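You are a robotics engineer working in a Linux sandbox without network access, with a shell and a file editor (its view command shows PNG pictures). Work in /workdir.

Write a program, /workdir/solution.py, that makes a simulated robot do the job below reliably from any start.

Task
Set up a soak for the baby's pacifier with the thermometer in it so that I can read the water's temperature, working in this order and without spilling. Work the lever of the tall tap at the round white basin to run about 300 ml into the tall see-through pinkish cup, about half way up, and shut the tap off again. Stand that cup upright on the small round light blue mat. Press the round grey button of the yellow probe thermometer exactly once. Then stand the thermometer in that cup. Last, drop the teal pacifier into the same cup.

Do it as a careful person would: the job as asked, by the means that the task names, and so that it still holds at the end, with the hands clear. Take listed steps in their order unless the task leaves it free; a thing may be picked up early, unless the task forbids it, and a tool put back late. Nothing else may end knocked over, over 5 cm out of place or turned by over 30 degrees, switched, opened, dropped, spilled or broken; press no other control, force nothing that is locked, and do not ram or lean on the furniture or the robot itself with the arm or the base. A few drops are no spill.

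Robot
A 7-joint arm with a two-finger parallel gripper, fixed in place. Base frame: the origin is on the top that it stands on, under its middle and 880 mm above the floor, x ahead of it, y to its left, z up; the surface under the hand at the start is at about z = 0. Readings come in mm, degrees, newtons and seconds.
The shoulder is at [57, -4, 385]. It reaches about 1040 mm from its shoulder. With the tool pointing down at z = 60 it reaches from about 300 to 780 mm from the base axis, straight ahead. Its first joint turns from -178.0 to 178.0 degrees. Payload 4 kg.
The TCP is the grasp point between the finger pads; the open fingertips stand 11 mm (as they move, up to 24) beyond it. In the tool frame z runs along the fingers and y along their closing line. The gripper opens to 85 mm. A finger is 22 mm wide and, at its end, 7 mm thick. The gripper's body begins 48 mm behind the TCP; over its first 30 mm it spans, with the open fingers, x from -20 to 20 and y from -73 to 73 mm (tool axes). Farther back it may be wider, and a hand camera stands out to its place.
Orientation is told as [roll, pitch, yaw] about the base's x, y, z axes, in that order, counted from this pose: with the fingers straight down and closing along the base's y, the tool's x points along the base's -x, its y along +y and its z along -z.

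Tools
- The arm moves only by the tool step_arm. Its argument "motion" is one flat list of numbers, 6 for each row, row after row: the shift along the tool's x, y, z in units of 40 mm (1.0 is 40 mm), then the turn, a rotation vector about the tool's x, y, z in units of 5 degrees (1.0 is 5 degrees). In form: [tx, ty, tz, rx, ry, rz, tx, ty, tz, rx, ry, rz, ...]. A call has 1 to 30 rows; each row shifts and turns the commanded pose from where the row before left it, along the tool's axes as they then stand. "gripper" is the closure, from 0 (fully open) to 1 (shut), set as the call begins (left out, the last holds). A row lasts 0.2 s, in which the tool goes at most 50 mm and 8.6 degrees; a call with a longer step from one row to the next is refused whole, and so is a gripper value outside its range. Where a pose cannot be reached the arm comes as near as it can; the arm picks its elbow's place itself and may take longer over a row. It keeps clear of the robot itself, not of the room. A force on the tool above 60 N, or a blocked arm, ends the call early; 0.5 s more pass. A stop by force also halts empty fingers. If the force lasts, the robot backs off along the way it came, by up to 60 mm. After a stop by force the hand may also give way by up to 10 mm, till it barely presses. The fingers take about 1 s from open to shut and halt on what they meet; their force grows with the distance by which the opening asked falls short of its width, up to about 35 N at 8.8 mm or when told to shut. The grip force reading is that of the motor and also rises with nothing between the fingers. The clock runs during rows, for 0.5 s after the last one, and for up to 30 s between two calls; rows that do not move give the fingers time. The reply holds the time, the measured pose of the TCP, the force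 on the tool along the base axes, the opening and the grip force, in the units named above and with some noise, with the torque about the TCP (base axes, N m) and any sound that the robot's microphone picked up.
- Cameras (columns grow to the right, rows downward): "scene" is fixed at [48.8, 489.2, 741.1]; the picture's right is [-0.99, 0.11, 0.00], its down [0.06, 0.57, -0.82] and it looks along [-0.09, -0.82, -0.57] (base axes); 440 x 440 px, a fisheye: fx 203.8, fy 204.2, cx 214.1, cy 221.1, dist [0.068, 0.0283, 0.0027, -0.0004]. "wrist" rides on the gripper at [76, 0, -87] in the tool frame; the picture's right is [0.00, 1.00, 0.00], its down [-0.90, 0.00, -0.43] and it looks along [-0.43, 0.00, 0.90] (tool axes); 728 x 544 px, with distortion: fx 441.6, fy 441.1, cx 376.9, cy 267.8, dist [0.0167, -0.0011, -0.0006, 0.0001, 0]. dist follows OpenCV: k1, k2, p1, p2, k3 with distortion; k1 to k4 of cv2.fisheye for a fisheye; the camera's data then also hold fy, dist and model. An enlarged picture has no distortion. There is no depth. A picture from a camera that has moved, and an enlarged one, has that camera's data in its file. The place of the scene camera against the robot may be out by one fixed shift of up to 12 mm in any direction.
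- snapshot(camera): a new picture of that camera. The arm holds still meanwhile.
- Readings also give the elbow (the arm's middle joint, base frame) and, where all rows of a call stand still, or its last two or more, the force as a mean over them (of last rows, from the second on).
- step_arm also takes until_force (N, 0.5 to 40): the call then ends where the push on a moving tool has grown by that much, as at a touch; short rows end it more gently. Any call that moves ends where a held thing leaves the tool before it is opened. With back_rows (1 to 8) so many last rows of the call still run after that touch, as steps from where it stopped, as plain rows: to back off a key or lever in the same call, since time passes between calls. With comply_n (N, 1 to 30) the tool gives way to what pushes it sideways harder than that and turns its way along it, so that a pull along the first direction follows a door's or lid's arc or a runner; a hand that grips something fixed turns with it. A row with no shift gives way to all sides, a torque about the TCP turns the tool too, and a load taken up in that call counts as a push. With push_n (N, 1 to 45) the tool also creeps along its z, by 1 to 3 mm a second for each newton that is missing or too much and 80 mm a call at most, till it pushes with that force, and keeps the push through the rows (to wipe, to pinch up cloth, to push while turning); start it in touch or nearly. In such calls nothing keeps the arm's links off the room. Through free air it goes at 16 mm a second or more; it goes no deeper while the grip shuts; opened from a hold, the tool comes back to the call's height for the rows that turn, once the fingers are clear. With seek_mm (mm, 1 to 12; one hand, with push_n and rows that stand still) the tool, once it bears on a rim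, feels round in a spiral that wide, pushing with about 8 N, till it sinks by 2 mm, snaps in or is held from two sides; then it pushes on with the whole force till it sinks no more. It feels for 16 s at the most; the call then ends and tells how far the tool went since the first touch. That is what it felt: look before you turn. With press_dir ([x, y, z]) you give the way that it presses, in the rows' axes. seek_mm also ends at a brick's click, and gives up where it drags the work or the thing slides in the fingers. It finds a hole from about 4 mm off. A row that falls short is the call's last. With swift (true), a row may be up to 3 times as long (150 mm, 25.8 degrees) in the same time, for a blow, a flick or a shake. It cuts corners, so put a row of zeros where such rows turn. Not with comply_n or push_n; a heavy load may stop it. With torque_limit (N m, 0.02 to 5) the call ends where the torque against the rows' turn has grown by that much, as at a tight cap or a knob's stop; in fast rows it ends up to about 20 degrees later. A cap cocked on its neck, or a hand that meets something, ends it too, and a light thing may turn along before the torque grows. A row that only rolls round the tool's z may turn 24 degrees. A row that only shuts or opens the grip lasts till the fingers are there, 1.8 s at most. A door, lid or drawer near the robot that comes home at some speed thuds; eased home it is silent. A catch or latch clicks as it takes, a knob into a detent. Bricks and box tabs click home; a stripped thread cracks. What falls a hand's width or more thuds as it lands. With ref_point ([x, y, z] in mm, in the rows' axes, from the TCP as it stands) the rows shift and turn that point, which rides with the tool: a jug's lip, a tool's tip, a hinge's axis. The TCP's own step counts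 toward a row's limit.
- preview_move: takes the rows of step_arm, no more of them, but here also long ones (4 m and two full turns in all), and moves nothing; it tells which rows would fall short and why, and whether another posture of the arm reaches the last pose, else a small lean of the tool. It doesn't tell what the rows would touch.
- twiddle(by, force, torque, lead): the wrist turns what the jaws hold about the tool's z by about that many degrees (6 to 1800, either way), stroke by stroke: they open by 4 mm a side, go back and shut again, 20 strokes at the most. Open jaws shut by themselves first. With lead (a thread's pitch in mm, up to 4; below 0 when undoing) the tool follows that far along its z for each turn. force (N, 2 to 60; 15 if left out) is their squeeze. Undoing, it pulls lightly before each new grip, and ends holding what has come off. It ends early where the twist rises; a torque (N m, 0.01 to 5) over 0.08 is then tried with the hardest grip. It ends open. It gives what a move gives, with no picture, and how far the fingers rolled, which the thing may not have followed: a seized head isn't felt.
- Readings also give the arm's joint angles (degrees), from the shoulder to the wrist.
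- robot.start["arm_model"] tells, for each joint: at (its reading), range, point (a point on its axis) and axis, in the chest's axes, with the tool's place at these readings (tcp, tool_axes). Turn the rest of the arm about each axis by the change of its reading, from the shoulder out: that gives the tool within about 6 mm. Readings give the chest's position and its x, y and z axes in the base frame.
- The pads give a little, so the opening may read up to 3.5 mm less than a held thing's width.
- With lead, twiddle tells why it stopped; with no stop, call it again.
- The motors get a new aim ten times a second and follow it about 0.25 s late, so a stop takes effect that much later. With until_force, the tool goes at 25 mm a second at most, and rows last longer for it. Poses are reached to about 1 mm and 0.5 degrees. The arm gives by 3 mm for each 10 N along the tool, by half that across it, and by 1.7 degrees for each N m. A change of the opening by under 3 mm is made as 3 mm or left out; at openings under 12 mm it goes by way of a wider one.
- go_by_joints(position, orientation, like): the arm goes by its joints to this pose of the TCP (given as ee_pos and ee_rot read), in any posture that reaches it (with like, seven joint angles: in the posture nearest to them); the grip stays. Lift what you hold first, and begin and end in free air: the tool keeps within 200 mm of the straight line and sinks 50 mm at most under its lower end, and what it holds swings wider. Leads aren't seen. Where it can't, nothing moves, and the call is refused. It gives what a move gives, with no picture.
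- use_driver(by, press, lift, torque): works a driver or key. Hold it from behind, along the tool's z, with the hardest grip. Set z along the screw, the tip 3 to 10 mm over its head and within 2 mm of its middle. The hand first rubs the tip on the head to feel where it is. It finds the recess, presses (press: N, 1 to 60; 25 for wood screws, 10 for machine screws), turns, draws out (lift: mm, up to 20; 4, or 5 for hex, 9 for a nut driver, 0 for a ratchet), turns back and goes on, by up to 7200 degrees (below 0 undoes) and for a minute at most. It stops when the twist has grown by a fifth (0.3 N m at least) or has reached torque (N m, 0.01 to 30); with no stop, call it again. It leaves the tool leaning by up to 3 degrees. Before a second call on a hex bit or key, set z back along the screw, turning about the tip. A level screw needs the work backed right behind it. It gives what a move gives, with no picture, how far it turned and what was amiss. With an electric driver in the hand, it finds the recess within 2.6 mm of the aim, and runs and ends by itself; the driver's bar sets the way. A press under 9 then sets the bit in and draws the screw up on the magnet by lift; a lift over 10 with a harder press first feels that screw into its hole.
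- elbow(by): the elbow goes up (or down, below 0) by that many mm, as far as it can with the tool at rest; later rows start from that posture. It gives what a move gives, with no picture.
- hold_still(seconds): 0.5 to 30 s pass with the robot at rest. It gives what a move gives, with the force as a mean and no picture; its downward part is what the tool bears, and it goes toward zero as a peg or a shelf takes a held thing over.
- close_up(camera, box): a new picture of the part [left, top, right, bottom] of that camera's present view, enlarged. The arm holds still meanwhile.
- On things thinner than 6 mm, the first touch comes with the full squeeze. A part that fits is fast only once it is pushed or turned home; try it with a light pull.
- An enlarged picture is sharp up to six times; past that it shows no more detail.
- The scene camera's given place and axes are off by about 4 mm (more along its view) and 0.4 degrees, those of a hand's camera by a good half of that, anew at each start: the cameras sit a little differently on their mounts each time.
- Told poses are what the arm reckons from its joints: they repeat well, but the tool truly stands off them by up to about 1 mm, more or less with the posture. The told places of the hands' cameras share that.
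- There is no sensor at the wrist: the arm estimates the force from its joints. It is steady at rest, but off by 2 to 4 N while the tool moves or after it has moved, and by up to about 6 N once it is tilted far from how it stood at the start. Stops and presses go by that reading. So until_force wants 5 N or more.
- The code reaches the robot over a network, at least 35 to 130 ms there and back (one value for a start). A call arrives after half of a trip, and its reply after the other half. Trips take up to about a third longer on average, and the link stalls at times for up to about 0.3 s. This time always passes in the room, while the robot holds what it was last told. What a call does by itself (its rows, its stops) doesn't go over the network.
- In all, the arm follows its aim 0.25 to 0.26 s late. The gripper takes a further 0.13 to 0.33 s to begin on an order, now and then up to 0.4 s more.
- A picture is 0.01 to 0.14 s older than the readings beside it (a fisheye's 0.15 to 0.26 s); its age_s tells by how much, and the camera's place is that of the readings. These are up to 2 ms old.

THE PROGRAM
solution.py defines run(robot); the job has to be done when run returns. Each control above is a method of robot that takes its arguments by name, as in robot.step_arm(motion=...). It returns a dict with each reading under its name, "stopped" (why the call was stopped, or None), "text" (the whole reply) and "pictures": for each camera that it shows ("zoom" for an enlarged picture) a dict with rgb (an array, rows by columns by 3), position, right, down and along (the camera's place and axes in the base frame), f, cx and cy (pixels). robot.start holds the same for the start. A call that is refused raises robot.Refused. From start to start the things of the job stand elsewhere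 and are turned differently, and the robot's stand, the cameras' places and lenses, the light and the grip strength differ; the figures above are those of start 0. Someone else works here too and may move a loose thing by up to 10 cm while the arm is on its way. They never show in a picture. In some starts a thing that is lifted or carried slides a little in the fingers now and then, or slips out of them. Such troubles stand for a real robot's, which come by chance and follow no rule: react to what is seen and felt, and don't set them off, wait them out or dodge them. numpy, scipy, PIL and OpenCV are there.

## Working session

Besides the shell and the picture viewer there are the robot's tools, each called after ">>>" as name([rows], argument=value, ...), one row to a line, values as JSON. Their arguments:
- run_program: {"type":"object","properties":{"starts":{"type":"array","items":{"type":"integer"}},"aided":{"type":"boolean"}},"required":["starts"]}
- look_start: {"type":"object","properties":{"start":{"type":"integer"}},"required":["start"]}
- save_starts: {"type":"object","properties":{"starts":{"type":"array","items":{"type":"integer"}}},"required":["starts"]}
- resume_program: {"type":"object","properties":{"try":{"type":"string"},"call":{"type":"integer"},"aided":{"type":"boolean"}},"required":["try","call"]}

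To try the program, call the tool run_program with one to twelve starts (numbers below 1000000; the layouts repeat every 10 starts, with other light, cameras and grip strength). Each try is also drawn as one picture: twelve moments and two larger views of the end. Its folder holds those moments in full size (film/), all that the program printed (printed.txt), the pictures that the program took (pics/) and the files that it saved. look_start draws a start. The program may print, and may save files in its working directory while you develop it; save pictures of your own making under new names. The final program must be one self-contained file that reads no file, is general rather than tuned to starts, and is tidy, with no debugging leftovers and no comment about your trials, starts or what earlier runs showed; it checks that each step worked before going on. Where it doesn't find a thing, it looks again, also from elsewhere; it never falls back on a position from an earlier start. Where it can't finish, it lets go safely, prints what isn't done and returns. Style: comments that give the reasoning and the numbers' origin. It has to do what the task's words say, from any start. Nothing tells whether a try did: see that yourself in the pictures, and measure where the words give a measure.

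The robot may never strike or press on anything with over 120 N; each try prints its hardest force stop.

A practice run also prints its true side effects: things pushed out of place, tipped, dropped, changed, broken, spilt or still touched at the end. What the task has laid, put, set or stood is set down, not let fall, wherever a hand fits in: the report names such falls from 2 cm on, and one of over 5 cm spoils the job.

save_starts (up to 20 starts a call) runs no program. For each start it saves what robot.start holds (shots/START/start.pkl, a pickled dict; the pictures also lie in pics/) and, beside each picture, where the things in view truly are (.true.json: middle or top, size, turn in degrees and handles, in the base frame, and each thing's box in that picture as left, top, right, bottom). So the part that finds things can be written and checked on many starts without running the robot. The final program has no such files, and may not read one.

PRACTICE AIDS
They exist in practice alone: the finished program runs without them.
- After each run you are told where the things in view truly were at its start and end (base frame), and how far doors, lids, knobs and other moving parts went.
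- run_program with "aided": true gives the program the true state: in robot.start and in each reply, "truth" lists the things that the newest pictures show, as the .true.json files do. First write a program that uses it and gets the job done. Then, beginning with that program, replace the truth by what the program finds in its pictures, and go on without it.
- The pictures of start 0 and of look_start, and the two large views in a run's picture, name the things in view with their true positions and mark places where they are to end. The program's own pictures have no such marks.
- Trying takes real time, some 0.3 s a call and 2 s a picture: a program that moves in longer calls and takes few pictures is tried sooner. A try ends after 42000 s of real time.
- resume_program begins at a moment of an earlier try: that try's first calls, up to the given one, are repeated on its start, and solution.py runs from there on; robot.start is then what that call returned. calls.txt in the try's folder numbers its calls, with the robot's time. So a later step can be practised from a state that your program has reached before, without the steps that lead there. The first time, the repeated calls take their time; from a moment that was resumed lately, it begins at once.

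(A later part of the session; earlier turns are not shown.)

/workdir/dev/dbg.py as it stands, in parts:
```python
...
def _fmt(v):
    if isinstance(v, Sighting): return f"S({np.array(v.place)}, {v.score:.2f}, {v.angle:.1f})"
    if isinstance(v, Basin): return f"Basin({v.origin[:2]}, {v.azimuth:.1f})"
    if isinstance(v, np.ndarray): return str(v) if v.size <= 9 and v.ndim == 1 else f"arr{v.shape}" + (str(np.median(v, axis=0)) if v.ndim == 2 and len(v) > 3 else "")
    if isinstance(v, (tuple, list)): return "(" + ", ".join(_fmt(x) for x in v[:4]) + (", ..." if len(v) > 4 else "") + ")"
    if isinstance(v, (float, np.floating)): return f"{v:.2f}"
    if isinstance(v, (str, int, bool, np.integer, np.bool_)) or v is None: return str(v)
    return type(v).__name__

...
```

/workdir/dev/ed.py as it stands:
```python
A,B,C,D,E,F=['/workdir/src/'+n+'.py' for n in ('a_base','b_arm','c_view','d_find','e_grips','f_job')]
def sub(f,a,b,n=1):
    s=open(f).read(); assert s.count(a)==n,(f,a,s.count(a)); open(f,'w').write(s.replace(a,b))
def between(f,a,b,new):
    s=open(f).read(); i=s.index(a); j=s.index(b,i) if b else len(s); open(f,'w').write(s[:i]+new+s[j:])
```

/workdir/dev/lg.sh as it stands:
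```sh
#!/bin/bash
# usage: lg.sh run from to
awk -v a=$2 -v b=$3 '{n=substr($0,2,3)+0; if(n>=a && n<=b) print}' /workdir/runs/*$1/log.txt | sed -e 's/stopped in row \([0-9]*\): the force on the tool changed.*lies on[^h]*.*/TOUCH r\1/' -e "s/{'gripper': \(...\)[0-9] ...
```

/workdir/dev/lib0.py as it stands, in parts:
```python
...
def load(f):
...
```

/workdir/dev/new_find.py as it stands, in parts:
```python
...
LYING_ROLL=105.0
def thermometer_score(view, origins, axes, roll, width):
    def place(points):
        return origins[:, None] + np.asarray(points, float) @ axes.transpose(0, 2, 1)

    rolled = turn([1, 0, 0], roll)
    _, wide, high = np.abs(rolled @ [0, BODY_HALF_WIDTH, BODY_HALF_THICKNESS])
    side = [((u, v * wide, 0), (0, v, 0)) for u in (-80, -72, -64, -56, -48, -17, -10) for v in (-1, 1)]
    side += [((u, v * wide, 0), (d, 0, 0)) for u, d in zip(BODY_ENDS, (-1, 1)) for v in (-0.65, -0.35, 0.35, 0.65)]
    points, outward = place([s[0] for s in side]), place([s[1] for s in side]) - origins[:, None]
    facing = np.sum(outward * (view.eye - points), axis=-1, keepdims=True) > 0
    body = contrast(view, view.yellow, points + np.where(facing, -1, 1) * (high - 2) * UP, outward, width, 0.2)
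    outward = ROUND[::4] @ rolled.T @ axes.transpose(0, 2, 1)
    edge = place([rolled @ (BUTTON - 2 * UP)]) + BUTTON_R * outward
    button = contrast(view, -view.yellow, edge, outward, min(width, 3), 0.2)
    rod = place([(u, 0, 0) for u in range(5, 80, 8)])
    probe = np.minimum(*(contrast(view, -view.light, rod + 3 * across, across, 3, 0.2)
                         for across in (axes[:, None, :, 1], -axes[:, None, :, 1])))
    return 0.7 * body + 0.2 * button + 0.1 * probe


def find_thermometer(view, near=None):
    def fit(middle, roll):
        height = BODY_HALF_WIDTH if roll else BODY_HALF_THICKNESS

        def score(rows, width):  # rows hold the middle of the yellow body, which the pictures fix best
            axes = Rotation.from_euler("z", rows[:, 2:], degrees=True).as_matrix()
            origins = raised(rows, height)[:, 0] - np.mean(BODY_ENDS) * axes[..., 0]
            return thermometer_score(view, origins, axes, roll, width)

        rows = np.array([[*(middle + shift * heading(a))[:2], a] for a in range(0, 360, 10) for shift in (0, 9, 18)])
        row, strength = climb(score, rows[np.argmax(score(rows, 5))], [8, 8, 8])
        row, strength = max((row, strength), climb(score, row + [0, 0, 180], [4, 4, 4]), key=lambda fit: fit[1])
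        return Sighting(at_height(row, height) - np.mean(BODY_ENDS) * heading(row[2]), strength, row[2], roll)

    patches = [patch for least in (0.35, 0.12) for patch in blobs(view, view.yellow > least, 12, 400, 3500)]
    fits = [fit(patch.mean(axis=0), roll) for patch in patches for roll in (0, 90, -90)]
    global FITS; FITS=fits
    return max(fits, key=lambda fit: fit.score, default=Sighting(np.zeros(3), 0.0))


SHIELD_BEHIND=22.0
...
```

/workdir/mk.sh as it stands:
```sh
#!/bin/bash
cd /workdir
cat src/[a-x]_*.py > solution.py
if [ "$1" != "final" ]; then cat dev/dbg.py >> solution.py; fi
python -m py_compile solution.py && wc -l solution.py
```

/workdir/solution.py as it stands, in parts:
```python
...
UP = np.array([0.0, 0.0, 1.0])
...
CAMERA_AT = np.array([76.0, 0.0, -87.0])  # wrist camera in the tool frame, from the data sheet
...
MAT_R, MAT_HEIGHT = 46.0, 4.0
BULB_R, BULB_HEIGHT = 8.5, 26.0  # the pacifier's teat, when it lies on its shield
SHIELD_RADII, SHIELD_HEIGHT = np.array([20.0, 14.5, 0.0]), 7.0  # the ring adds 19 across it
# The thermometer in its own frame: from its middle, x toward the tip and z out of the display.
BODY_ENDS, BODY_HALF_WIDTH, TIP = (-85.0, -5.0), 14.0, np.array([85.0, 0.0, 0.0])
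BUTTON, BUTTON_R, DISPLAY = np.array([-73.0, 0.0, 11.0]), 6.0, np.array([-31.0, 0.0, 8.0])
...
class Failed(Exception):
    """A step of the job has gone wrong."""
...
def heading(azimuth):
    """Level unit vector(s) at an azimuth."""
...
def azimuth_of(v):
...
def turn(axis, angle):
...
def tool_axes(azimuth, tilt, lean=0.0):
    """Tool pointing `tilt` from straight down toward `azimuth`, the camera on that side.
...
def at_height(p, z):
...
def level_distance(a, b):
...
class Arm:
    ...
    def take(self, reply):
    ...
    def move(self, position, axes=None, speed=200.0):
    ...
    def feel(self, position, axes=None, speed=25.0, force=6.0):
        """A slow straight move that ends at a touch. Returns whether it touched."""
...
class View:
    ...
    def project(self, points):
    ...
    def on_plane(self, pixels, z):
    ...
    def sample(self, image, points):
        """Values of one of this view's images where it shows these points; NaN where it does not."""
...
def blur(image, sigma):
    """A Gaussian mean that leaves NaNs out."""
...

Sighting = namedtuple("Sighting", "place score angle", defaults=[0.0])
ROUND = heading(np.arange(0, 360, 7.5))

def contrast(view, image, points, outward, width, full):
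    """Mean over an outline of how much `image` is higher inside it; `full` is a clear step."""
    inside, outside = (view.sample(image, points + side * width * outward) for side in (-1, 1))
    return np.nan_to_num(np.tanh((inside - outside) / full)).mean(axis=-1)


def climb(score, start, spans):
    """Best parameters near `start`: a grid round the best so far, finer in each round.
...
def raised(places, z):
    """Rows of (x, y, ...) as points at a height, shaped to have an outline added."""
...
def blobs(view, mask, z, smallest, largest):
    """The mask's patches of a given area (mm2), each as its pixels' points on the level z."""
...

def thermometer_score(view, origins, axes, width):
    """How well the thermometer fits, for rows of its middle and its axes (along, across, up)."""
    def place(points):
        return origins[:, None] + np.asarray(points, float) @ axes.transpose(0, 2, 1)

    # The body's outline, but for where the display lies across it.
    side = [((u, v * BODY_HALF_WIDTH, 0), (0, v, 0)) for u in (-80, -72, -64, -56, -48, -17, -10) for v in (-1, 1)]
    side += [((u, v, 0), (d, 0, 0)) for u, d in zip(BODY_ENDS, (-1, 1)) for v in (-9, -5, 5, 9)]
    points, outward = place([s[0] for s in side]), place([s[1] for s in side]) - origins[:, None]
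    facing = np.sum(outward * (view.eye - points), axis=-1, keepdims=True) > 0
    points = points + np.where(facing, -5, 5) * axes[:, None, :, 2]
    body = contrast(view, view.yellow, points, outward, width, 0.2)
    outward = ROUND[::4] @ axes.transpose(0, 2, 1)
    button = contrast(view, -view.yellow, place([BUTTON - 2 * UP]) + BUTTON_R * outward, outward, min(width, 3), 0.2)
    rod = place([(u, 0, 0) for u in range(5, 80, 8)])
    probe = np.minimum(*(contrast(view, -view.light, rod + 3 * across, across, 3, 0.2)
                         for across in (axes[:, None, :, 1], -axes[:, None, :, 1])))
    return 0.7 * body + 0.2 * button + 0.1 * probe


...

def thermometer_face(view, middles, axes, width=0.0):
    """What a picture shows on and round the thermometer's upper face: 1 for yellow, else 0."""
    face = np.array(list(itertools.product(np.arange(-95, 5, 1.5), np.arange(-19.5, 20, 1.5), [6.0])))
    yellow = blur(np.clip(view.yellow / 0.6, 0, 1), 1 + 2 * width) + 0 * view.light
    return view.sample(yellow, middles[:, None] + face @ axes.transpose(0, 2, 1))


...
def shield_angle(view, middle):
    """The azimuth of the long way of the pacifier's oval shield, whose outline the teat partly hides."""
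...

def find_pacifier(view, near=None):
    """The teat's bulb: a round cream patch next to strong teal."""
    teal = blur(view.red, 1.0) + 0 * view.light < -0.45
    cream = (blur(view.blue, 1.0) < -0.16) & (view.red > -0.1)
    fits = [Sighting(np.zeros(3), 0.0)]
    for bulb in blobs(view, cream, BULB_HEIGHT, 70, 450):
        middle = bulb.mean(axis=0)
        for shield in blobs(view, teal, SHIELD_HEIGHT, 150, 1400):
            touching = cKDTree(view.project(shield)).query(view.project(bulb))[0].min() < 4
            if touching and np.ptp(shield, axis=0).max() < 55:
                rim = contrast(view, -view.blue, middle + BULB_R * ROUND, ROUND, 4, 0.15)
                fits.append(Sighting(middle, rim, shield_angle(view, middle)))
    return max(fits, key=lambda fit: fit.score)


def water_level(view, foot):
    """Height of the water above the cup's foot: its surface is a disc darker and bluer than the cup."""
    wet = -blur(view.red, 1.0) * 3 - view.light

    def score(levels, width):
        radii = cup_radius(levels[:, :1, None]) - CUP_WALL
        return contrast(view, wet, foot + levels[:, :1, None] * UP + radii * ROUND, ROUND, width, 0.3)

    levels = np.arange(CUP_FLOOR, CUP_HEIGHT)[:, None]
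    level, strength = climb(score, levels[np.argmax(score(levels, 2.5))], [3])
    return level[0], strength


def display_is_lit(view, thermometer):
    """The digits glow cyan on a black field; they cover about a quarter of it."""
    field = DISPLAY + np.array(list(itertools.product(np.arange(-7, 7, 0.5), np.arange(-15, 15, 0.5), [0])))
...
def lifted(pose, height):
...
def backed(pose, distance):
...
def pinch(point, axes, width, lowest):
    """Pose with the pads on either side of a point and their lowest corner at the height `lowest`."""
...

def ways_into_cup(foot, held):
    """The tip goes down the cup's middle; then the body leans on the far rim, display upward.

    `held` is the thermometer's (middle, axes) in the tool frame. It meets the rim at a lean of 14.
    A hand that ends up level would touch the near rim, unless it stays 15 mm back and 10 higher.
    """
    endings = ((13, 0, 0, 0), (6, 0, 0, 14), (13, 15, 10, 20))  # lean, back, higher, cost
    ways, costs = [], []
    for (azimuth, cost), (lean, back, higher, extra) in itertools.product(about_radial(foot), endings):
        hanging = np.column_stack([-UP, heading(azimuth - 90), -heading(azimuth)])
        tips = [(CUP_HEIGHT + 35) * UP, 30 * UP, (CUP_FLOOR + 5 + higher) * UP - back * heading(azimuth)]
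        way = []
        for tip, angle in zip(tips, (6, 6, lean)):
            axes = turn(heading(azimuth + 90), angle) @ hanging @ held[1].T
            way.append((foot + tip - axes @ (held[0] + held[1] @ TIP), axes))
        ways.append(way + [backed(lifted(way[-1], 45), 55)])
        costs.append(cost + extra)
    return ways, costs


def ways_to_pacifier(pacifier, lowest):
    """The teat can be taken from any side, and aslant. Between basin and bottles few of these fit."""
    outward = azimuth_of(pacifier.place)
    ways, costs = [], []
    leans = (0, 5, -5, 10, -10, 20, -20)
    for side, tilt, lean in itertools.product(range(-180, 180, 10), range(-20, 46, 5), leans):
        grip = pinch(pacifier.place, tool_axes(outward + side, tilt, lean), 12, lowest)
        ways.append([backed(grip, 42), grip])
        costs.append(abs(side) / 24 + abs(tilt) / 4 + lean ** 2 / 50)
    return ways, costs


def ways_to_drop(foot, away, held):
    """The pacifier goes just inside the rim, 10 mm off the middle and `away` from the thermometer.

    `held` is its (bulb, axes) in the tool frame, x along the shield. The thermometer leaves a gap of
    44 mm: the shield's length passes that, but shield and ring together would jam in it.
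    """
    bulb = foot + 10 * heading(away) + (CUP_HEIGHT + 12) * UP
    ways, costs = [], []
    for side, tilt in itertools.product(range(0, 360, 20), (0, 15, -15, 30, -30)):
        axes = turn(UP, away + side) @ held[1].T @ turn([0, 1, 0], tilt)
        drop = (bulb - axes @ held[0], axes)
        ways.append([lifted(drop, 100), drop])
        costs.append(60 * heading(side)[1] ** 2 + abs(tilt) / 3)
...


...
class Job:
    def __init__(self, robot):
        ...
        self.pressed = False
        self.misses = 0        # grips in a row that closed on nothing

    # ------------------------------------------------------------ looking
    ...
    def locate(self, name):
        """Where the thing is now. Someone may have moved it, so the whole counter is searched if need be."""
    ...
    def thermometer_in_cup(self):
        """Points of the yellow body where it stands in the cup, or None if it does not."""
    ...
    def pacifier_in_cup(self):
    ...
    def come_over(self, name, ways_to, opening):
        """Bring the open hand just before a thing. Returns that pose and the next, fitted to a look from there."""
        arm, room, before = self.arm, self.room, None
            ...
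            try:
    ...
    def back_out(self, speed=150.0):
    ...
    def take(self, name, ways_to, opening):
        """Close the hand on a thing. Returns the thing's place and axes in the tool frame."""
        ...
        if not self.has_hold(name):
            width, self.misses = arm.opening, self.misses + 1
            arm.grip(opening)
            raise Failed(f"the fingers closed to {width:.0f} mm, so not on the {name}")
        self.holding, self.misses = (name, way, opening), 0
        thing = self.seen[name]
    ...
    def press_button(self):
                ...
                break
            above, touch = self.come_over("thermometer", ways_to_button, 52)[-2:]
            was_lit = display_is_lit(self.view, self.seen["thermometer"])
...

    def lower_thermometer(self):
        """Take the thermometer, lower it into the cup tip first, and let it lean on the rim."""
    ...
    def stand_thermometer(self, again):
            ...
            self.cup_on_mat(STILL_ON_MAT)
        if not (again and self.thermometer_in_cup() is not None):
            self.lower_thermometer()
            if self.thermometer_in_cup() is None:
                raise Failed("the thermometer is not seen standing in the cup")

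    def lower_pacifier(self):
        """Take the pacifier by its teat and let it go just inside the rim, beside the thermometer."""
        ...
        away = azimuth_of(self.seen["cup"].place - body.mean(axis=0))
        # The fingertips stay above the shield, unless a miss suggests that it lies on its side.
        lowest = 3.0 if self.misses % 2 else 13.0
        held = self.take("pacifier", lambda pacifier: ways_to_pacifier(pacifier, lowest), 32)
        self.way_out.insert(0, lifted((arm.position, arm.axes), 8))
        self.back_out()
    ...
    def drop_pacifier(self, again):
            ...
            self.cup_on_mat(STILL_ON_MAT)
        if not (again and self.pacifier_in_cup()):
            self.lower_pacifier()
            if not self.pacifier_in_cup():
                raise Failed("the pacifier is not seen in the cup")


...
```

```bash
cd /workdir; cat > dev/p8.py <<'E'
import pickle,numpy as np,re,glob
np.set_printoptions(precision=1,suppress=True,linewidth=160)
R=pickle.load(open('/tmp/res0.pkl','rb'))+pickle.load(open('/tmp/res1.pkl','rb')); R.sort(key=lambda r:(r['run'],r['call']))
used={}
for r in R:
    if r['run'] not in used: used[r['run']]={int(l[1:4]) for l in open('/workdir/runs/'+r['run']+'/log.txt') if 'find_pacifier' in l}
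    if 'pac_r' not in r or r['call'] not in used[r['run']]: continue
    vis,d,sl,o,w=r['pac_r']; P,a,ly=r['pac']
    if not ly and d<330: print(r['run'][:3],r['run'][-3:],r['call'],'d%.0f s%.0f'%(d,sl),'old',(o[0]-P)[:2],'%.2f'%o[1],'new',(w[0]-P)[:2],'%.2f roll %d under %.2f'%(w[1],w[3],w[-1]))
print([(round(r['pac_r'][2]),round(float(np.linalg.norm((r['pac_r'][4][0]-r['pac'][0])[:2]))),round(float((r['pac_r'][4][2]+90-r['pac'][1]+180)%360-180)),round(float(r['pac_r'][4][-1]),2)) if r['pac_r'][4][1]>0.5 else (r['run'][-3:],r['call']) for r in R if 'pac_r' in r and r['pac'][2] and r['pac_r'][0]])
E
python dev/p8.py
```

```text
024 130 220 d285 s11 old [ 0.4 -1. ] 0.94 new [-0.8  0.2] 0.95 roll 0 under 0.62
024 130 234 d161 s10 old [ 0. -0.] 0.97 new [ 0.4 -1.7] 0.97 roll 0 under 0.61
024 131 156 d291 s11 old [-0.7 -1.1] 0.91 new [-2.8  0.1] 0.92 roll 0 under 0.64
024 131 160 d164 s32 old [ 0. -0.] 0.81 new [-1.2 -3.8] 0.90 roll 0 under 0.65
024 133 206 d162 s29 old [ 0.1 -0. ] 0.90 new [1.3 0.4] 0.91 roll 0 under 0.69
024 134 178 d289 s11 old [-0.3  1.6] 0.91 new [-2.   3.4] 0.94 roll 0 under 0.64
024 134 192 d165 s12 old [-0.1 -0. ] 0.96 new [-1.4  0.7] 0.96 roll 0 under 0.61
024 135 174 d292 s10 old [0.2 0.3] 0.93 new [-1.2  0.2] 0.94 roll 0 under 0.63
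024 135 178 d164 s23 old [-0.1  0. ] 0.93 new [ 1.4 -1. ] 0.96 roll 0 under 0.63
024 136 171 d288 s11 old [ 0.4 -0.9] 0.92 new [-1.3 -0.2] 0.94 roll 0 under 0.63
024 136 176 d161 s19 old [-0. -0.] 0.93 new [ 1.3 -0.7] 0.95 roll 0 under 0.64
024 138 157 d287 s11 old [ 0.8 -0.9] 0.90 new [-1.4  0.7] 0.90 roll 0 under 0.65
024 138 171 d161 s8 old [-0.  0.] 0.95 new [-2.   0.6] 0.95 roll 0 under 0.95
024 139 172 d158 s20 old [-0.  0.] 0.94 new [1.3 0.8] 0.96 roll 0 under 0.65
028 132 164 d291 s10 old [-0.2 -1.3] 0.93 new [-0.4  0. ] 0.93 roll 0 under 0.65
028 132 168 d165 s13 old [-0.1  0. ] 0.95 new [-1.6  1.1] 0.95 roll 0 under 0.63
028 136 185 d288 s11 old [ 0.6 -1.6] 0.93 new [-1.1 -0.9] 0.95 roll 0 under 0.63
028 136 190 d165 s20 old [-0.  -0.1] 0.93 new [ 1.3 -1.5] 0.95 roll 0 under 0.64
028 143 192 d158 s23 old [-0.1  0. ] 0.93 new [1.6 0.4] 0.96 roll 0 under 0.62
028 148 212 d287 s10 old [0.4 0.3] 0.93 new [-1.3  1.3] 0.94 roll 0 under 0.62
028 148 226 d161 s8 old [-0.  0.] 0.96 new [-1.  -0.2] 0.96 roll 0 under 0.68
028 149 172 d166 s15 old [0. 0.] 0.96 new [1.5 0.5] 0.96 roll 0 under 0.62
029 131 177 d292 s11 old [-1.6 -1.2] 0.91 new [-4.1 -0.1] 0.92 roll 0 under 0.65
029 131 181 d163 s42 old [ 0. -0.] 0.70 new [-2.6 -4.3] 0.82 roll 0 under 0.73
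029 134 203 d289 s11 old [-0.3  1.7] 0.91 new [-2.   3.3] 0.94 roll 0 under 0.63
029 134 217 d164 s16 old [0.  0.1] 0.96 new [-1.6  0.5] 0.97 roll 0 under 0.60
029 135 180 d293 s10 old [0.2 0.6] 0.92 new [-1.6 -0.1] 0.93 roll 0 under 0.65
029 135 184 d164 s28 old [ 0. -0.] 0.90 new [1.1 0.7] 0.95 roll 0 under 0.67
[(18, 1, -20, 0.0), (23, 4, -9, 0.0), (25, 3, 2, 0.0), (23, 5, -9, 0.0), (25, 4, 2, 0.0), ('131', 204), (27, 2, 1, 0.0), (33, 2, 2, 0.0), (15, 3, -15, 0.0), (11, 1, 10, 0.0), (9, 1, 9, 0.1), (27, 6, -8, 0.0), (20, 1, -19, 0.0), (18, 3, 7, 0.0), ('131', 230), (35, 3, 21, 0.0), (17, 3, -17, 0.0), (33, 2, 3, 0.0), (15, 2, -19, 0.0), (10, 1, 10, 0.0), (10, 1, 8, 0.11), (1, 1, 7, 0.0), (16, 1, -24, 0.0), ('131', 256), (21, 3, 53, 0.0), (16, 0, -20, 0.0), (18, 1, -19, 0.0), (23, 2, -16, 0.0), (24, 3, 3, 0.0), (23, 1, -17, 0.0), (25, 3, 2, 0.0), (15, 2, -21, 0.0), (10, 1, 9, 0.0), (10, 1, 8, 0.11), (33, 2, 2, 0.0), (15, 3, -22, 0.0), (10, 1, 11, 0.0), (9, 2, 8, 0.08), (27, 4, -11, 0.0), (20, 3, -15, 0.0), (18, 3, 8, 0.0), (6, 1, -2, 0.0), (6, 1, 1, 0.0), (11, 1, -2, 0.0), (18, 2, -5, 0.08), (2, 2, 11, 0.0), (26, 2, -18, 0.0), ('134', 261), (18, 2, -3, 0.05), (2, 2, 5, 0.0), (23, 3, -8, 0.12), (1, 2, 14, 0.0), (11, 1, -2, 0.0), (11, 1, -1, 0.01), ('134', 287), (11, 1, -26, 0.0), (10, 3, -7, 0.0), ('135', 201), (10, 3, -8, 0.0), ('135', 205), (12, 3, 10, 0.0), (12, 2, -28, 0.0), (10, 1, 6, 0.0), (31, 4, 5, 0.0), (8, 2, -19, 0.0)]
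```

```bash
cd /workdir; python - <<'E'
exec(open('dev/ed.py').read())
sub(A,"BODY_ENDS, BODY_HALF_WIDTH, TIP = (-85.0, -5.0), 14.0, np.array([85.0, 0.0, 0.0])",
      "BODY_ENDS, BODY_HALF_WIDTH, BODY_HALF_THICKNESS = (-85.0, -5.0), 14.0, 7.0\nTIP = np.array([85.0, 0.0, 0.0])")
sub(A,"BULB_R, BULB_HEIGHT = 8.5, 26.0  # the pacifier's teat, when it lies on its shield","BULB_R, BULB_HEIGHT = 8.5, 26.0  # the pacifier's teat, when it stands on its shield")
sub(D,'''Sighting = namedtuple("Sighting", "place score angle", defaults=[0.0])''','''# `angle` is the azimuth of the thing's long way. One that has fallen on its side has a `roll` about that.
Sighting = namedtuple("Sighting", "place score angle roll", defaults=[0.0, 0.0])''')
between(D,"def thermometer_score(","def thermometer_face(",'''def thermometer_score(view, origins, axes, roll, width):
    """How well the thermometer fits, for rows of its middle and its level axes (along, across, up)."""
    def place(points):
        return origins[:, None] + np.asarray(points, float) @ axes.transpose(0, 2, 1)

    rolled = turn([1, 0, 0], roll)
    _, wide, high = np.abs(rolled @ [0, BODY_HALF_WIDTH, BODY_HALF_THICKNESS])
    # The body's outline, but for where the display lies across it. Its edges are rounded by 2 mm.
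    side = [((u, v * wide, 0), (0, v, 0)) for u in (-80, -72, -64, -56, -48, -17, -10) for v in (-1, 1)]
    side += [((u, v * wide, 0), (d, 0, 0)) for u, d in zip(BODY_ENDS, (-1, 1)) for v in (-0.65, -0.35, 0.35, 0.65)]
    points, outward = place([s[0] for s in side]), place([s[1] for s in side]) - origins[:, None]
    facing = np.sum(outward * (view.eye - points), axis=-1, keepdims=True) > 0
    body = contrast(view, view.yellow, points + np.where(facing, -1, 1) * (high - 2) * UP, outward, width, 0.2)
    outward = ROUND[::4] @ rolled.T @ axes.transpose(0, 2, 1)
    edge = place([rolled @ (BUTTON - 2 * UP)]) + BUTTON_R * outward
    button = contrast(view, -view.yellow, edge, outward, min(width, 3), 0.2)
    rod = place([(u, 0, 0) for u in range(5, 80, 8)])
    probe = np.minimum(*(contrast(view, -view.light, rod + 3 * across, across, 3, 0.2)
                         for across in (axes[:, None, :, 1], -axes[:, None, :, 1])))
    return 0.7 * body + 0.2 * button + 0.1 * probe


def fit_thermometer(view, patch, roll):
    """The thermometer at a yellow patch, which is its whole body or the longer part up to the display."""
    height = BODY_HALF_WIDTH if roll else BODY_HALF_THICKNESS

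    def score(rows, width):  # rows hold the middle of the body, which the pictures fix best, and the angle
        axes = Rotation.from_euler("z", rows[:, 2:], degrees=True).as_matrix()
        origins = raised(rows, height)[:, 0] - np.mean(BODY_ENDS) * axes[..., 0]
        return thermometer_score(view, origins, axes, roll, width)

    rows = np.array([[*(patch + shift * heading(a))[:2], a] for a in range(0, 360, 10) for shift in (0, 9, 18)])
    fit = climb(score, rows[np.argmax(score(rows, 5))], [8, 8, 8])
    # Where the button does not show, only the thin probe tells the ends apart, and only in a close fit.
    row, strength = max(fit, climb(score, fit[0] + [0, 0, 180], [4, 4, 4]), key=lambda fit: fit[1])
    return Sighting(at_height(row, height) - np.mean(BODY_ENDS) * heading(row[2]), strength, row[2], roll)


def find_thermometer(view, near=None):
    """The lying thermometer's middle, and the azimuth toward its tip."""
    # The body is 0.6 yellow, but only 0.17 where a lamp glares on it.
    patches = [patch for least in (0.35, 0.12) for patch in blobs(view, view.yellow > least, 12, 400, 3500)]
    return best_of(fit_thermometer(view, patch.mean(axis=0), roll) for patch in patches for roll in (0, 90, -90))


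''')
between(D,"def find_pacifier(","def water_level(",'''def find_pacifier(view, near=None):
    """The teat's bulb: a round cream patch over the teal shield, or beside it if the pacifier has fallen over."""
    teal = blur(view.red, 1.0) + 0 * view.light < -0.45
    cream = (blur(view.blue, 1.0) < -0.16) & (view.red > -0.1)
    shields = [patch.mean(axis=0) for patch in blobs(view, teal, SHIELD_RADII[1], 20, 1400)
               if np.ptp(patch, axis=0).max() < 55]

    def score(places, width):
        return contrast(view, -view.blue, raised(places, BULB_HEIGHT) + BULB_R * ROUND, ROUND, 4, 0.15)

    fits = []
    for patch in blobs(view, cream, BULB_HEIGHT, 70, 700):
        standing = patch.mean(axis=0)
        place, roundness = climb(score, standing[:2], [4, 4])
        lying = view.on_plane(view.project(at_height(place, BULB_HEIGHT)), BULB_R)
        beside = [shield for shield in shields if level_distance(shield, lying) < BULB_HEIGHT + 6]
        # The thermometer is twice as yellow as the bulb, and the jewellery is much darker.
        blue, light = (view.sample(image, at_height(place, BULB_HEIGHT) + BULB_R / 2 * ROUND).mean()
                       for image in (view.blue, view.light))
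        if not (beside and blue > -0.4 and light > -1.4):
            continue
        # The teat hides a third of the shield that it stands on.
        if np.mean(view.sample(np.float32(teal), at_height(place, SHIELD_HEIGHT) + 11 * ROUND) > 0.5) > 0.3:
            fits.append(Sighting(standing, roundness, shield_angle(view, standing)))
        else:
            fits.append(Sighting(lying, roundness, azimuth_of(np.mean(beside, axis=0) - lying) - 90, 90))
    return best_of(fits)


''')
sub(D,'''def contrast(view,''','''def best_of(sightings):
    return max(sightings, key=lambda sighting: sighting.score, default=Sighting(np.zeros(3), 0.0))


def contrast(view,''')
between(E,"def ways_to_pacifier(","def ways_to_drop(",'''def ways_to_pacifier(pacifier):
    """The teat can be taken from any side, and aslant. Between basin and bottles few of these fit.

    The fingertips stay above the shield. If that stands on edge, they close along it and do not lean over it.
    """
    outward = azimuth_of(pacifier.place)
    to_shield, lowest = (heading(pacifier.angle + 90), 3) if pacifier.roll else (np.zeros(3), SHIELD_HEIGHT + 6)
    ways, costs = [], []
    leans = (0, 5, -5, 10, -10, 20, -20)
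    for side, tilt, lean in itertools.product(range(-180, 180, 10), range(-20, 46, 5), leans):
        axes = tool_axes(outward + side, tilt, lean)
        grip = pinch(pacifier.place - 3 * to_shield, axes, 12, lowest)
        _, across, along = to_shield @ axes
        ways.append([backed(grip, 42), grip])
        costs.append(abs(side) / 24 + abs(tilt) / 4 + lean ** 2 / 50 + 200 * across ** 2 + 150 * max(-along, 0))
    return ways, costs


''')
sub(E,"def ways_into_cup(",'''def ways_to_topple(thermometer):
    """Shut fingertips push over a thermometer that lies on its side, so that it falls on its back.

    They meet it between button and display, 5 mm under its top: lower down it would only slide.
    """
    middle = thermometer.place + (np.mean(BODY_ENDS) - 4) * heading(thermometer.angle)
    to_back = heading(thermometer.angle + thermometer.roll)
    options = list(itertools.product((180, 0), (0, 10, -10, 20, -20)))
    ways = []
    for side, tilt in options:
        axes = tool_axes(thermometer.angle + side, tilt)
        before, beyond = (pinch(middle + d * to_back, axes, 0, 2 * BODY_HALF_WIDTH - 5) for d in (-24, 6))
        ways.append([lifted(before, 35), before, beyond])
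    return ways, [abs(tilt) for _, tilt in options]


def ways_into_cup(''')
sub(F,"        self.misses = 0        # grips in a row that closed on nothing\n","")
sub(F,"            width, self.misses = arm.opening, self.misses + 1\n","            width = arm.opening\n")
sub(F,"self.holding, self.misses = (name, way, opening), 0","self.holding = name, way, opening")
between(F,"        # The fingertips stay above the shield, unless","        self.way_out.insert(0",'''        held = self.take("pacifier", ways_to_pacifier, 32)
''')
sub(F,"    def lower_thermometer(self):",'''    def lay_thermometer_flat(self):
        """If it has fallen on its side, a grip near its end would press the button a second time."""
        arm = self.arm
        for _ in range(3):
            if not self.locate("thermometer").roll:
                return
            above, before, beyond = self.come_over("thermometer", ways_to_topple, 52)
            arm.grip(0)
            if not arm.feel(*before):
                arm.feel(*beyond)
            arm.move(arm.position + 35 * UP)
            self.back_out()
        raise Failed("the thermometer stays on its side")

    def lower_thermometer(self):''')
sub(F,'''        if not (again and self.thermometer_in_cup() is not None):
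            self.lower_thermometer()
            if self.thermometer_in_cup() is None:
                raise Failed("the thermometer is not seen standing in the cup")
''','''            if self.thermometer_in_cup() is not None:
                return
            self.lay_thermometer_flat()
        self.lower_thermometer()
        if self.thermometer_in_cup() is None:
            raise Failed("the thermometer is not seen standing in the cup")
''')
sub(F,'''        if not (again and self.pacifier_in_cup()):
            self.lower_pacifier()
            if not self.pacifier_in_cup():
                raise Failed("the pacifier is not seen in the cup")
''','''            if self.pacifier_in_cup():
                return
        self.lower_pacifier()
        if not self.pacifier_in_cup():
            raise Failed("the pacifier is not seen in the cup")
''')
s=open('dev/dbg.py').read().replace('{v.angle:.1f})"','{v.angle:.1f})" + (f" roll {v.roll}" if v.roll else "")'); open('dev/dbg.py','w').write(s)
E
cat > dev/res.py <<'E'

# ===== dev only: go on from a resumed moment after the button press =====
import pickle as _pk
Job.fill_cup = lambda self: None
Job.press_button = lambda self: None
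_st = Job.stand_thermometer
Job.stand_thermometer = lambda self, again: _st(self, True)
Job.stand_cup = lambda self, again: None
_run2 = run
def run(robot):
    if "arm_model" not in robot.start: print("no arm model", list(robot.start))
    _run2(robot)
E
./mk.sh; cat dev/res.py >> solution.py; sed -n 160,168p runs/029_start130/calls.txt | cut -c1-150; ./dev/lg.sh 029_start130 152 166
```

```text
1908 solution.py
160 344.1 s go_by_joints
161 344.2 s snapshot
162 345.9 s step_arm
163 346.0 s snapshot
164 348.1 s go_by_joints
165 348.2 s snapshot
166 353.4 s go_by_joints
167 353.4 s snapshot
168 362.7 s go_by_joints
[152 325.4] snap
[153 326.7] step 3 p [322.4 -28.2 78.5] w 27.4 F [ 1.9 2.1 -0.5] 
[153 326.7] > cup_still_on_mat ()
[153 326.7] > locate (cup)
[154 328.0] go_b p [322.4 -28.1 78.3] w 0.0 F [1.9 2. 0. ] q [ 9 46 2 125 21 30 13] the held thing left the tool; the commanded pose is now the measured one
[154 328.0] < reach FAILED the arm was stopped on its way (the held thing left the tool; the commanded pose is now the measured one)
[154 328.0] < locate FAILED the arm was stopped on its way (the held thing left the tool; the commanded pose is now the measured one)
[154 328.0] < cup_still_on_mat FAILED the arm was stopped on its way (the held thing left the tool; the commanded pose is now the measured one)
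[154 328.0] < lower_thermometer FAILED the arm was stopped on its way (the held thing left the tool; the commanded pose is now the measured one)
[154 328.0] < stand_thermometer FAILED the arm was stopped on its way (the held thing left the tool; the commanded pose is now the measured one)
[154 328.0] > recover ()
[155 328.9] step 2 g1.0 p [322.4 -28.1 78.3] w 0.0 F [ 1.9 2. -0.1] 
[156 330.9] step 7 p [322.3 -28.2 210. ] w 0.0 F [ 1.1 2.1 -1.3] 
[156 330.9] > make_sure_tap_is_shut ()
[156 330.9] > stand_thermometer (True)
[156 330.9] > cup_on_mat (14.00)
[156 330.9] > mat_under_cup ()
[156 330.9] > locate (cup)
[157 336.3] go_b p [481.2 -80.2 277.6] w 0.0 F [0.8 2.1 0.7] q [-35 17 -3 137 82 -30 -40] 
[158 338.5] step 2 g0.0 p [481.1 -80.4 277.3] w 85.1 F [0.8 2.2 0.7] 
[158 338.5] < reach look at [625. -38. 66.] way 36 of 90 cost 5.0 gap [60.] cpu 0.5
[159 338.5] snap
[159 338.5] < find_cup S([627.5 -36.2 4. ], 0.81, 0.0) 
[159 338.5] < locate S([627.5 -36.2 4. ], 0.81, 0.0) 
[159 338.5] < find_mat_under S([627.1 -35.7 4. ], 0.97, 0.0) 
[159 338.5] < mat_under_cup S([627.1 -35.7 4. ], 0.97, 0.0) 
[159 338.5] > off_mat ()
[159 338.5] < off_mat 0.67 
[159 338.5] > thermometer_in_cup ()
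[159 338.5] > coloured_in_cup (function, (80, 185))
[160 344.1] go_b p [551.8 28.4 287.1] w 85.1 F [0.3 2.3 0.4] q [ 10 18 5 117 8 18 -16] 
[160 344.1] < reach look at [628. -36. 104.] way 0 of 90 cost 0.0 gap [60.] cpu 0.8
[161 344.1] snap
[162 345.9] step 5 p [544.8 -92.2 286.7] w 85.1 F [1.8 3.1 1.9] 
[163 345.9] snap
[163 345.9] > lower_thermometer ()
[163 345.9] > take (thermometer, function, 52)
[163 345.9] > come_over (thermometer, function, 52)
[163 345.9] > locate (thermometer)
[164 348.1] go_b p [338.2 -29.6 193.5] w 85.1 F [2.7 1.5 2. ] q [ -6 20 0 132 0 30 1] 
[164 348.1] < reach look at [322. -28. 14.] way 12 of 90 cost 16.7 gap [60.] cpu 0.5
[165 348.1] snap
[165 348.1] < find_thermometer S([281.3 -92.7 7. ], 0.40, 250.5) 
[166 353.4] go_b p [313. -37.6 281. ] w 85.1 F [0.5 3.9 0.8] q [-22 0 -1 134 -14 42 76] 
[166 353.4] < reach look at [322. -28. 14.] way 6 of 90 cost 8.0 gap [60.] cpu 0.5
```

>>> resume_program(try="runs/029_start130", call=165)

```text
start 130: the program crashed; ended at 440 s after 47 calls; force stops 0; side effects: none; picture: runs/030_start130/film.png
truly, at the start (base frame, mm): measuring cup middle [739.0, 50.0, 68.0], turned -91.0 degrees; drip mat middle [627.0, -34.0, 2.0], turned -73.0 degrees; probe thermometer start button middle [333.0, -18.0, 16.0], slid to -0.0 (shut 0.0, open 2.0); probe thermometer middle [274.0, -62.0, 7.0], turned -143.0 degrees; pacifier middle [681.0, -234.0, 17.0], turned 180.0 degrees; lens solution bottle middle [237.0, -514.0, 546.0], turned -162.0 degrees; toothpaste tube middle [358.0, -549.0, 558.0], turned 174.0 degrees; worn toothbrush head middle [210.0, -313.0, 186.0], turned 180.0 degrees; toothpaste tube middle [456.0, -589.0, 558.0], turned 169.0 degrees; lens solution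 bottle middle [238.0, -592.0, 546.0], turned 168.0 degrees; ultrasonic cleaner lid middle [400.0, -414.0, 106.0], turned to -0.0 degrees (shut 0.0, open 105.0); electric toothbrush start button middle [210.0, -299.0, 100.0], slid to -0.0 (shut 0.0, open 2.0); ultrasonic cleaner start button middle [340.0, -332.0, 53.0], slid to -0.0 (shut 0.0, open 3.0); battery cover middle [615.0, -418.0, 162.0], turned to -0.0 degrees (shut 0.0, open 120.0); electric toothbrush middle [210.0, -315.0, 83.0], turned 180.0 degrees; ultrasonic cleaner plug middle [360.0, -626.0, 210.0], turned 180.0 degrees
truly, at the end (base frame, mm): measuring cup middle [625.0, -36.0, 72.0], turned -84.0 degrees; drip mat middle [627.0, -34.0, 2.0], turned -73.0 degrees; probe thermometer start button middle [312.0, -23.0, 14.0], slid to -0.0 (shut 0.0, open 2.0); probe thermometer middle [283.0, -91.0, 14.0], turned -106.0 degrees; pacifier middle [681.0, -234.0, 17.0], turned 180.0 degrees; worn toothbrush head middle [210.0, -313.0, 186.0], turned 180.0 degrees; dental retainer middle [343.0, -228.0, 5.0], turned -160.0 degrees; electric toothbrush start button middle [210.0, -299.0, 100.0], slid to -0.0 (shut 0.0, open 2.0); electric toothbrush middle [210.0, -315.0, 83.0], turned 180.0 degrees; retainer tablet middle [300.0, -285.0, 5.0], turned -90.0 degrees; ultrasonic cleaner start button middle [340.0, -332.0, 53.0], slid to -0.0 (shut 0.0, open 3.0); tweezers leg middle [111.0, -177.0, 4.0], turned to -0.0 degrees (shut 0.0, open 6.0); silver brooch middle [440.0, -250.0, 11.0], turned 180.0 degrees; tweezers middle [110.0, -183.0, 4.0], turned -172.0 degrees; jewelry dish middle [480.0, -225.0, 7.0], turned 180.0 degrees; used toothbrush middle [99.0, -230.0, 9.0], turned -177.0 degrees
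truly, parts that move: probe thermometer start button slides from 0 (shut) to 2 (open) mm: -0 at the start, -0 to -0 on the way, -0 at the end; ultrasonic cleaner lid turns from 0 (shut) to 105 (open) degrees: -0 at the start, -0 to -0 on the way, -0 at the end; electric toothbrush start button slides from 0 (shut) to 2 (open) mm: -0 at the start, -0 to -0 on the way, -0 at the end; ultrasonic cleaner start button slides from 0 (shut) to 3 (open) mm: -0 at the start, -0 to -0 on the way, -0 at the end; battery cover turns from 0 (shut) to 120 (open) degrees: -0 at the start, -0 to -0 on the way, -0 at the end; counter tap turns from 0 (shut) to 45 (open) degrees: 0 at the start, 0 to 12.9 on the way, 0 at the end; nail care drawer slides from 0 (shut) to 380 (open) mm: 0 at the start, 0 to 0 on the way, 0 at the end; tweezers leg turns from 0 (shut) to 6 (open) degrees: -0 at the start, -0 to -0 on the way, -0 at the end
Traceback (most recent call last):
  File "solution.py", line 1920, in run
    _run2(robot)
    ~~~~~^^^^^^^
  File "solution.py", line 1904, in run
    _run(_Proxy(robot))
    ~~~~^^^^^^^^^^^^^^^
  File "solution.py", line 1823, in run
    steps[0][1](troubles > 0)
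    ~~~~~~~~~~~^^^^^^^^^^^^^^
  File "solution.py", line 1915, in <lambda>
    Job.stand_thermometer = lambda self, again: _st(self, True)
                                                ~~~^^^^^^^^^^^^
  File "solution.py", line 1877, in inner
    r = fn(*a, **k)
  File "solution.py", line 1776, in stand_thermometer
    self.lay_thermometer_flat()
    ~~~~~~~~~~~~~~~~~~~~~~~~~^^
  File "solution.py", line 1877, in inner
    r = fn(*a, **k)
  File "solution.py", line 1733, in lay_thermometer_flat
    above, before, beyond = self.come_over("thermometer", ways_to_topple, 52)
                            ~~~~~~~~~~~~~~^^^^^^^^^^^^^^^^^^^^^^^^^^^^^^^^^^^
  File "solution.py", line 1877, in inner
    r = fn(*a, **k)
  File "solution.py", line 1426, in come_over
    eyes = np.array([p + axes @ CAMERA_AT for (p, axes), _ in ways])
                                              ^^^^^^^^^^^^
ValueError: too many values to unpack (expected 2)
```

```bash
cd /workdir; python - <<'E'
exec(open('dev/ed.py').read())
sub(F,"eyes = np.array([p + axes @ CAMERA_AT for (p, axes), _ in ways])","eyes = np.array([p + axes @ CAMERA_AT for (p, axes), *_ in ways])")
sub(F,'''"""Bring the open hand just before a thing. Returns that pose and the next, fitted to a look from there."""''','''"""Bring the open hand to the first pose of a way to a thing. Returns that way, fitted to a look from there."""''')
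sub(F,'ways_to_button, 52)[-2:]','ways_to_button, 52)')
E
./mk.sh; cat dev/res.py >> solution.py
```

```text
1908 solution.py
```

>>> resume_program(try="runs/029_start130", call=165)

```text
start 130: the program ran to its end; ended at 571 s after 142 calls; force stops 0; side effects: none; picture: runs/031_start130/film.png
truly, at the start (base frame, mm): measuring cup middle [739.0, 50.0, 68.0], turned -91.0 degrees; drip mat middle [627.0, -34.0, 2.0], turned -73.0 degrees; probe thermometer start button middle [333.0, -18.0, 16.0], slid to -0.0 (shut 0.0, open 2.0); probe thermometer middle [274.0, -62.0, 7.0], turned -143.0 degrees; pacifier middle [681.0, -234.0, 17.0], turned 180.0 degrees; lens solution bottle middle [237.0, -514.0, 546.0], turned -162.0 degrees; toothpaste tube middle [358.0, -549.0, 558.0], turned 174.0 degrees; worn toothbrush head middle [210.0, -313.0, 186.0], turned 180.0 degrees; toothpaste tube middle [456.0, -589.0, 558.0], turned 169.0 degrees; lens solution bottle middle [238.0, -592.0, 546.0], turned 168.0 degrees; ultrasonic cleaner lid middle [400.0, -414.0, 106.0], turned to -0.0 degrees (shut 0.0, open 105.0); electric toothbrush start button middle [210.0, -299.0, 100.0], slid to -0.0 (shut 0.0, open 2.0); ultrasonic cleaner start button middle [340.0, -332.0, 53.0], slid to -0.0 (shut 0.0, open 3.0); battery cover middle [615.0, -418.0, 162.0], turned to -0.0 degrees (shut 0.0, open 120.0); electric toothbrush middle [210.0, -315.0, 83.0], turned 180.0 degrees; ultrasonic cleaner plug middle [360.0, -626.0, 210.0], turned 180.0 degrees
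truly, at the end (base frame, mm): measuring cup middle [625.0, -36.0, 72.0], turned -84.0 degrees; drip mat middle [627.0, -34.0, 2.0], turned -73.0 degrees; probe thermometer start button middle [284.0, -16.0, 14.0], slid to -0.0 (shut 0.0, open 2.0); probe thermometer middle [259.0, -85.0, 14.0], turned -102.0 degrees; pacifier middle [681.0, -234.0, 17.0], turned 180.0 degrees; worn toothbrush head middle [210.0, -313.0, 186.0], turned 180.0 degrees; electric toothbrush start button middle [210.0, -299.0, 100.0], slid to -0.0 (shut 0.0, open 2.0); dental retainer middle [343.0, -228.0, 5.0], turned -160.0 degrees; electric toothbrush middle [210.0, -315.0, 83.0], turned 180.0 degrees; ultrasonic cleaner start button middle [340.0, -332.0, 53.0], slid to -0.0 (shut 0.0, open 3.0); retainer tablet middle [300.0, -285.0, 5.0], turned -90.0 degrees; silver brooch middle [440.0, -250.0, 11.0], turned 180.0 degrees; jewelry dish middle [480.0, -225.0, 7.0], turned 180.0 degrees; tweezers leg middle [111.0, -177.0, 4.0], turned to -0.0 degrees (shut 0.0, open 6.0); tweezers middle [110.0, -183.0, 4.0], turned -172.0 degrees; ultrasonic cleaner lid middle [400.0, -414.0, 106.0], turned to -0.0 degrees (shut 0.0, open 105.0)
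truly, parts that move: probe thermometer start button slides from 0 (shut) to 2 (open) mm: -0 at the start, -0 to -0 on the way, -0 at the end; ultrasonic cleaner lid turns from 0 (shut) to 105 (open) degrees: -0 at the start, -0 to -0 on the way, -0 at the end; electric toothbrush start button slides from 0 (shut) to 2 (open) mm: -0 at the start, -0 to -0 on the way, -0 at the end; ultrasonic cleaner start button slides from 0 (shut) to 3 (open) mm: -0 at the start, -0 to -0 on the way, -0 at the end; battery cover turns from 0 (shut) to 120 (open) degrees: -0 at the start, -0 to -0 on the way, -0 at the end; tweezers leg turns from 0 (shut) to 6 (open) degrees: -0 at the start, -0 to -0 on the way, -0 at the end; counter tap turns from 0 (shut) to 45 (open) degrees: 0 at the start, 0 to 0 on the way, 0 at the end; nail care drawer slides from 0 (shut) to 380 (open) mm: 0 at the start, 0 to 0 on the way, 0 at the end
Trying to stand the thermometer in the cup: the arm has no clear way to the thermometer.
Trying to stand the thermometer in the cup: the arm has no clear way to the thermometer.
Trying to stand the thermometer in the cup: the arm has no clear way to the thermometer.
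Trying to stand the thermometer in the cup: the arm has no clear way to the thermometer.
Trying to stand the thermometer in the cup: the arm has no clear way to the thermometer.
Trying to stand the thermometer in the cup: the arm has no clear way to the thermometer.
Not done: stand the thermometer in the cup; drop the pacifier into the cup.
```

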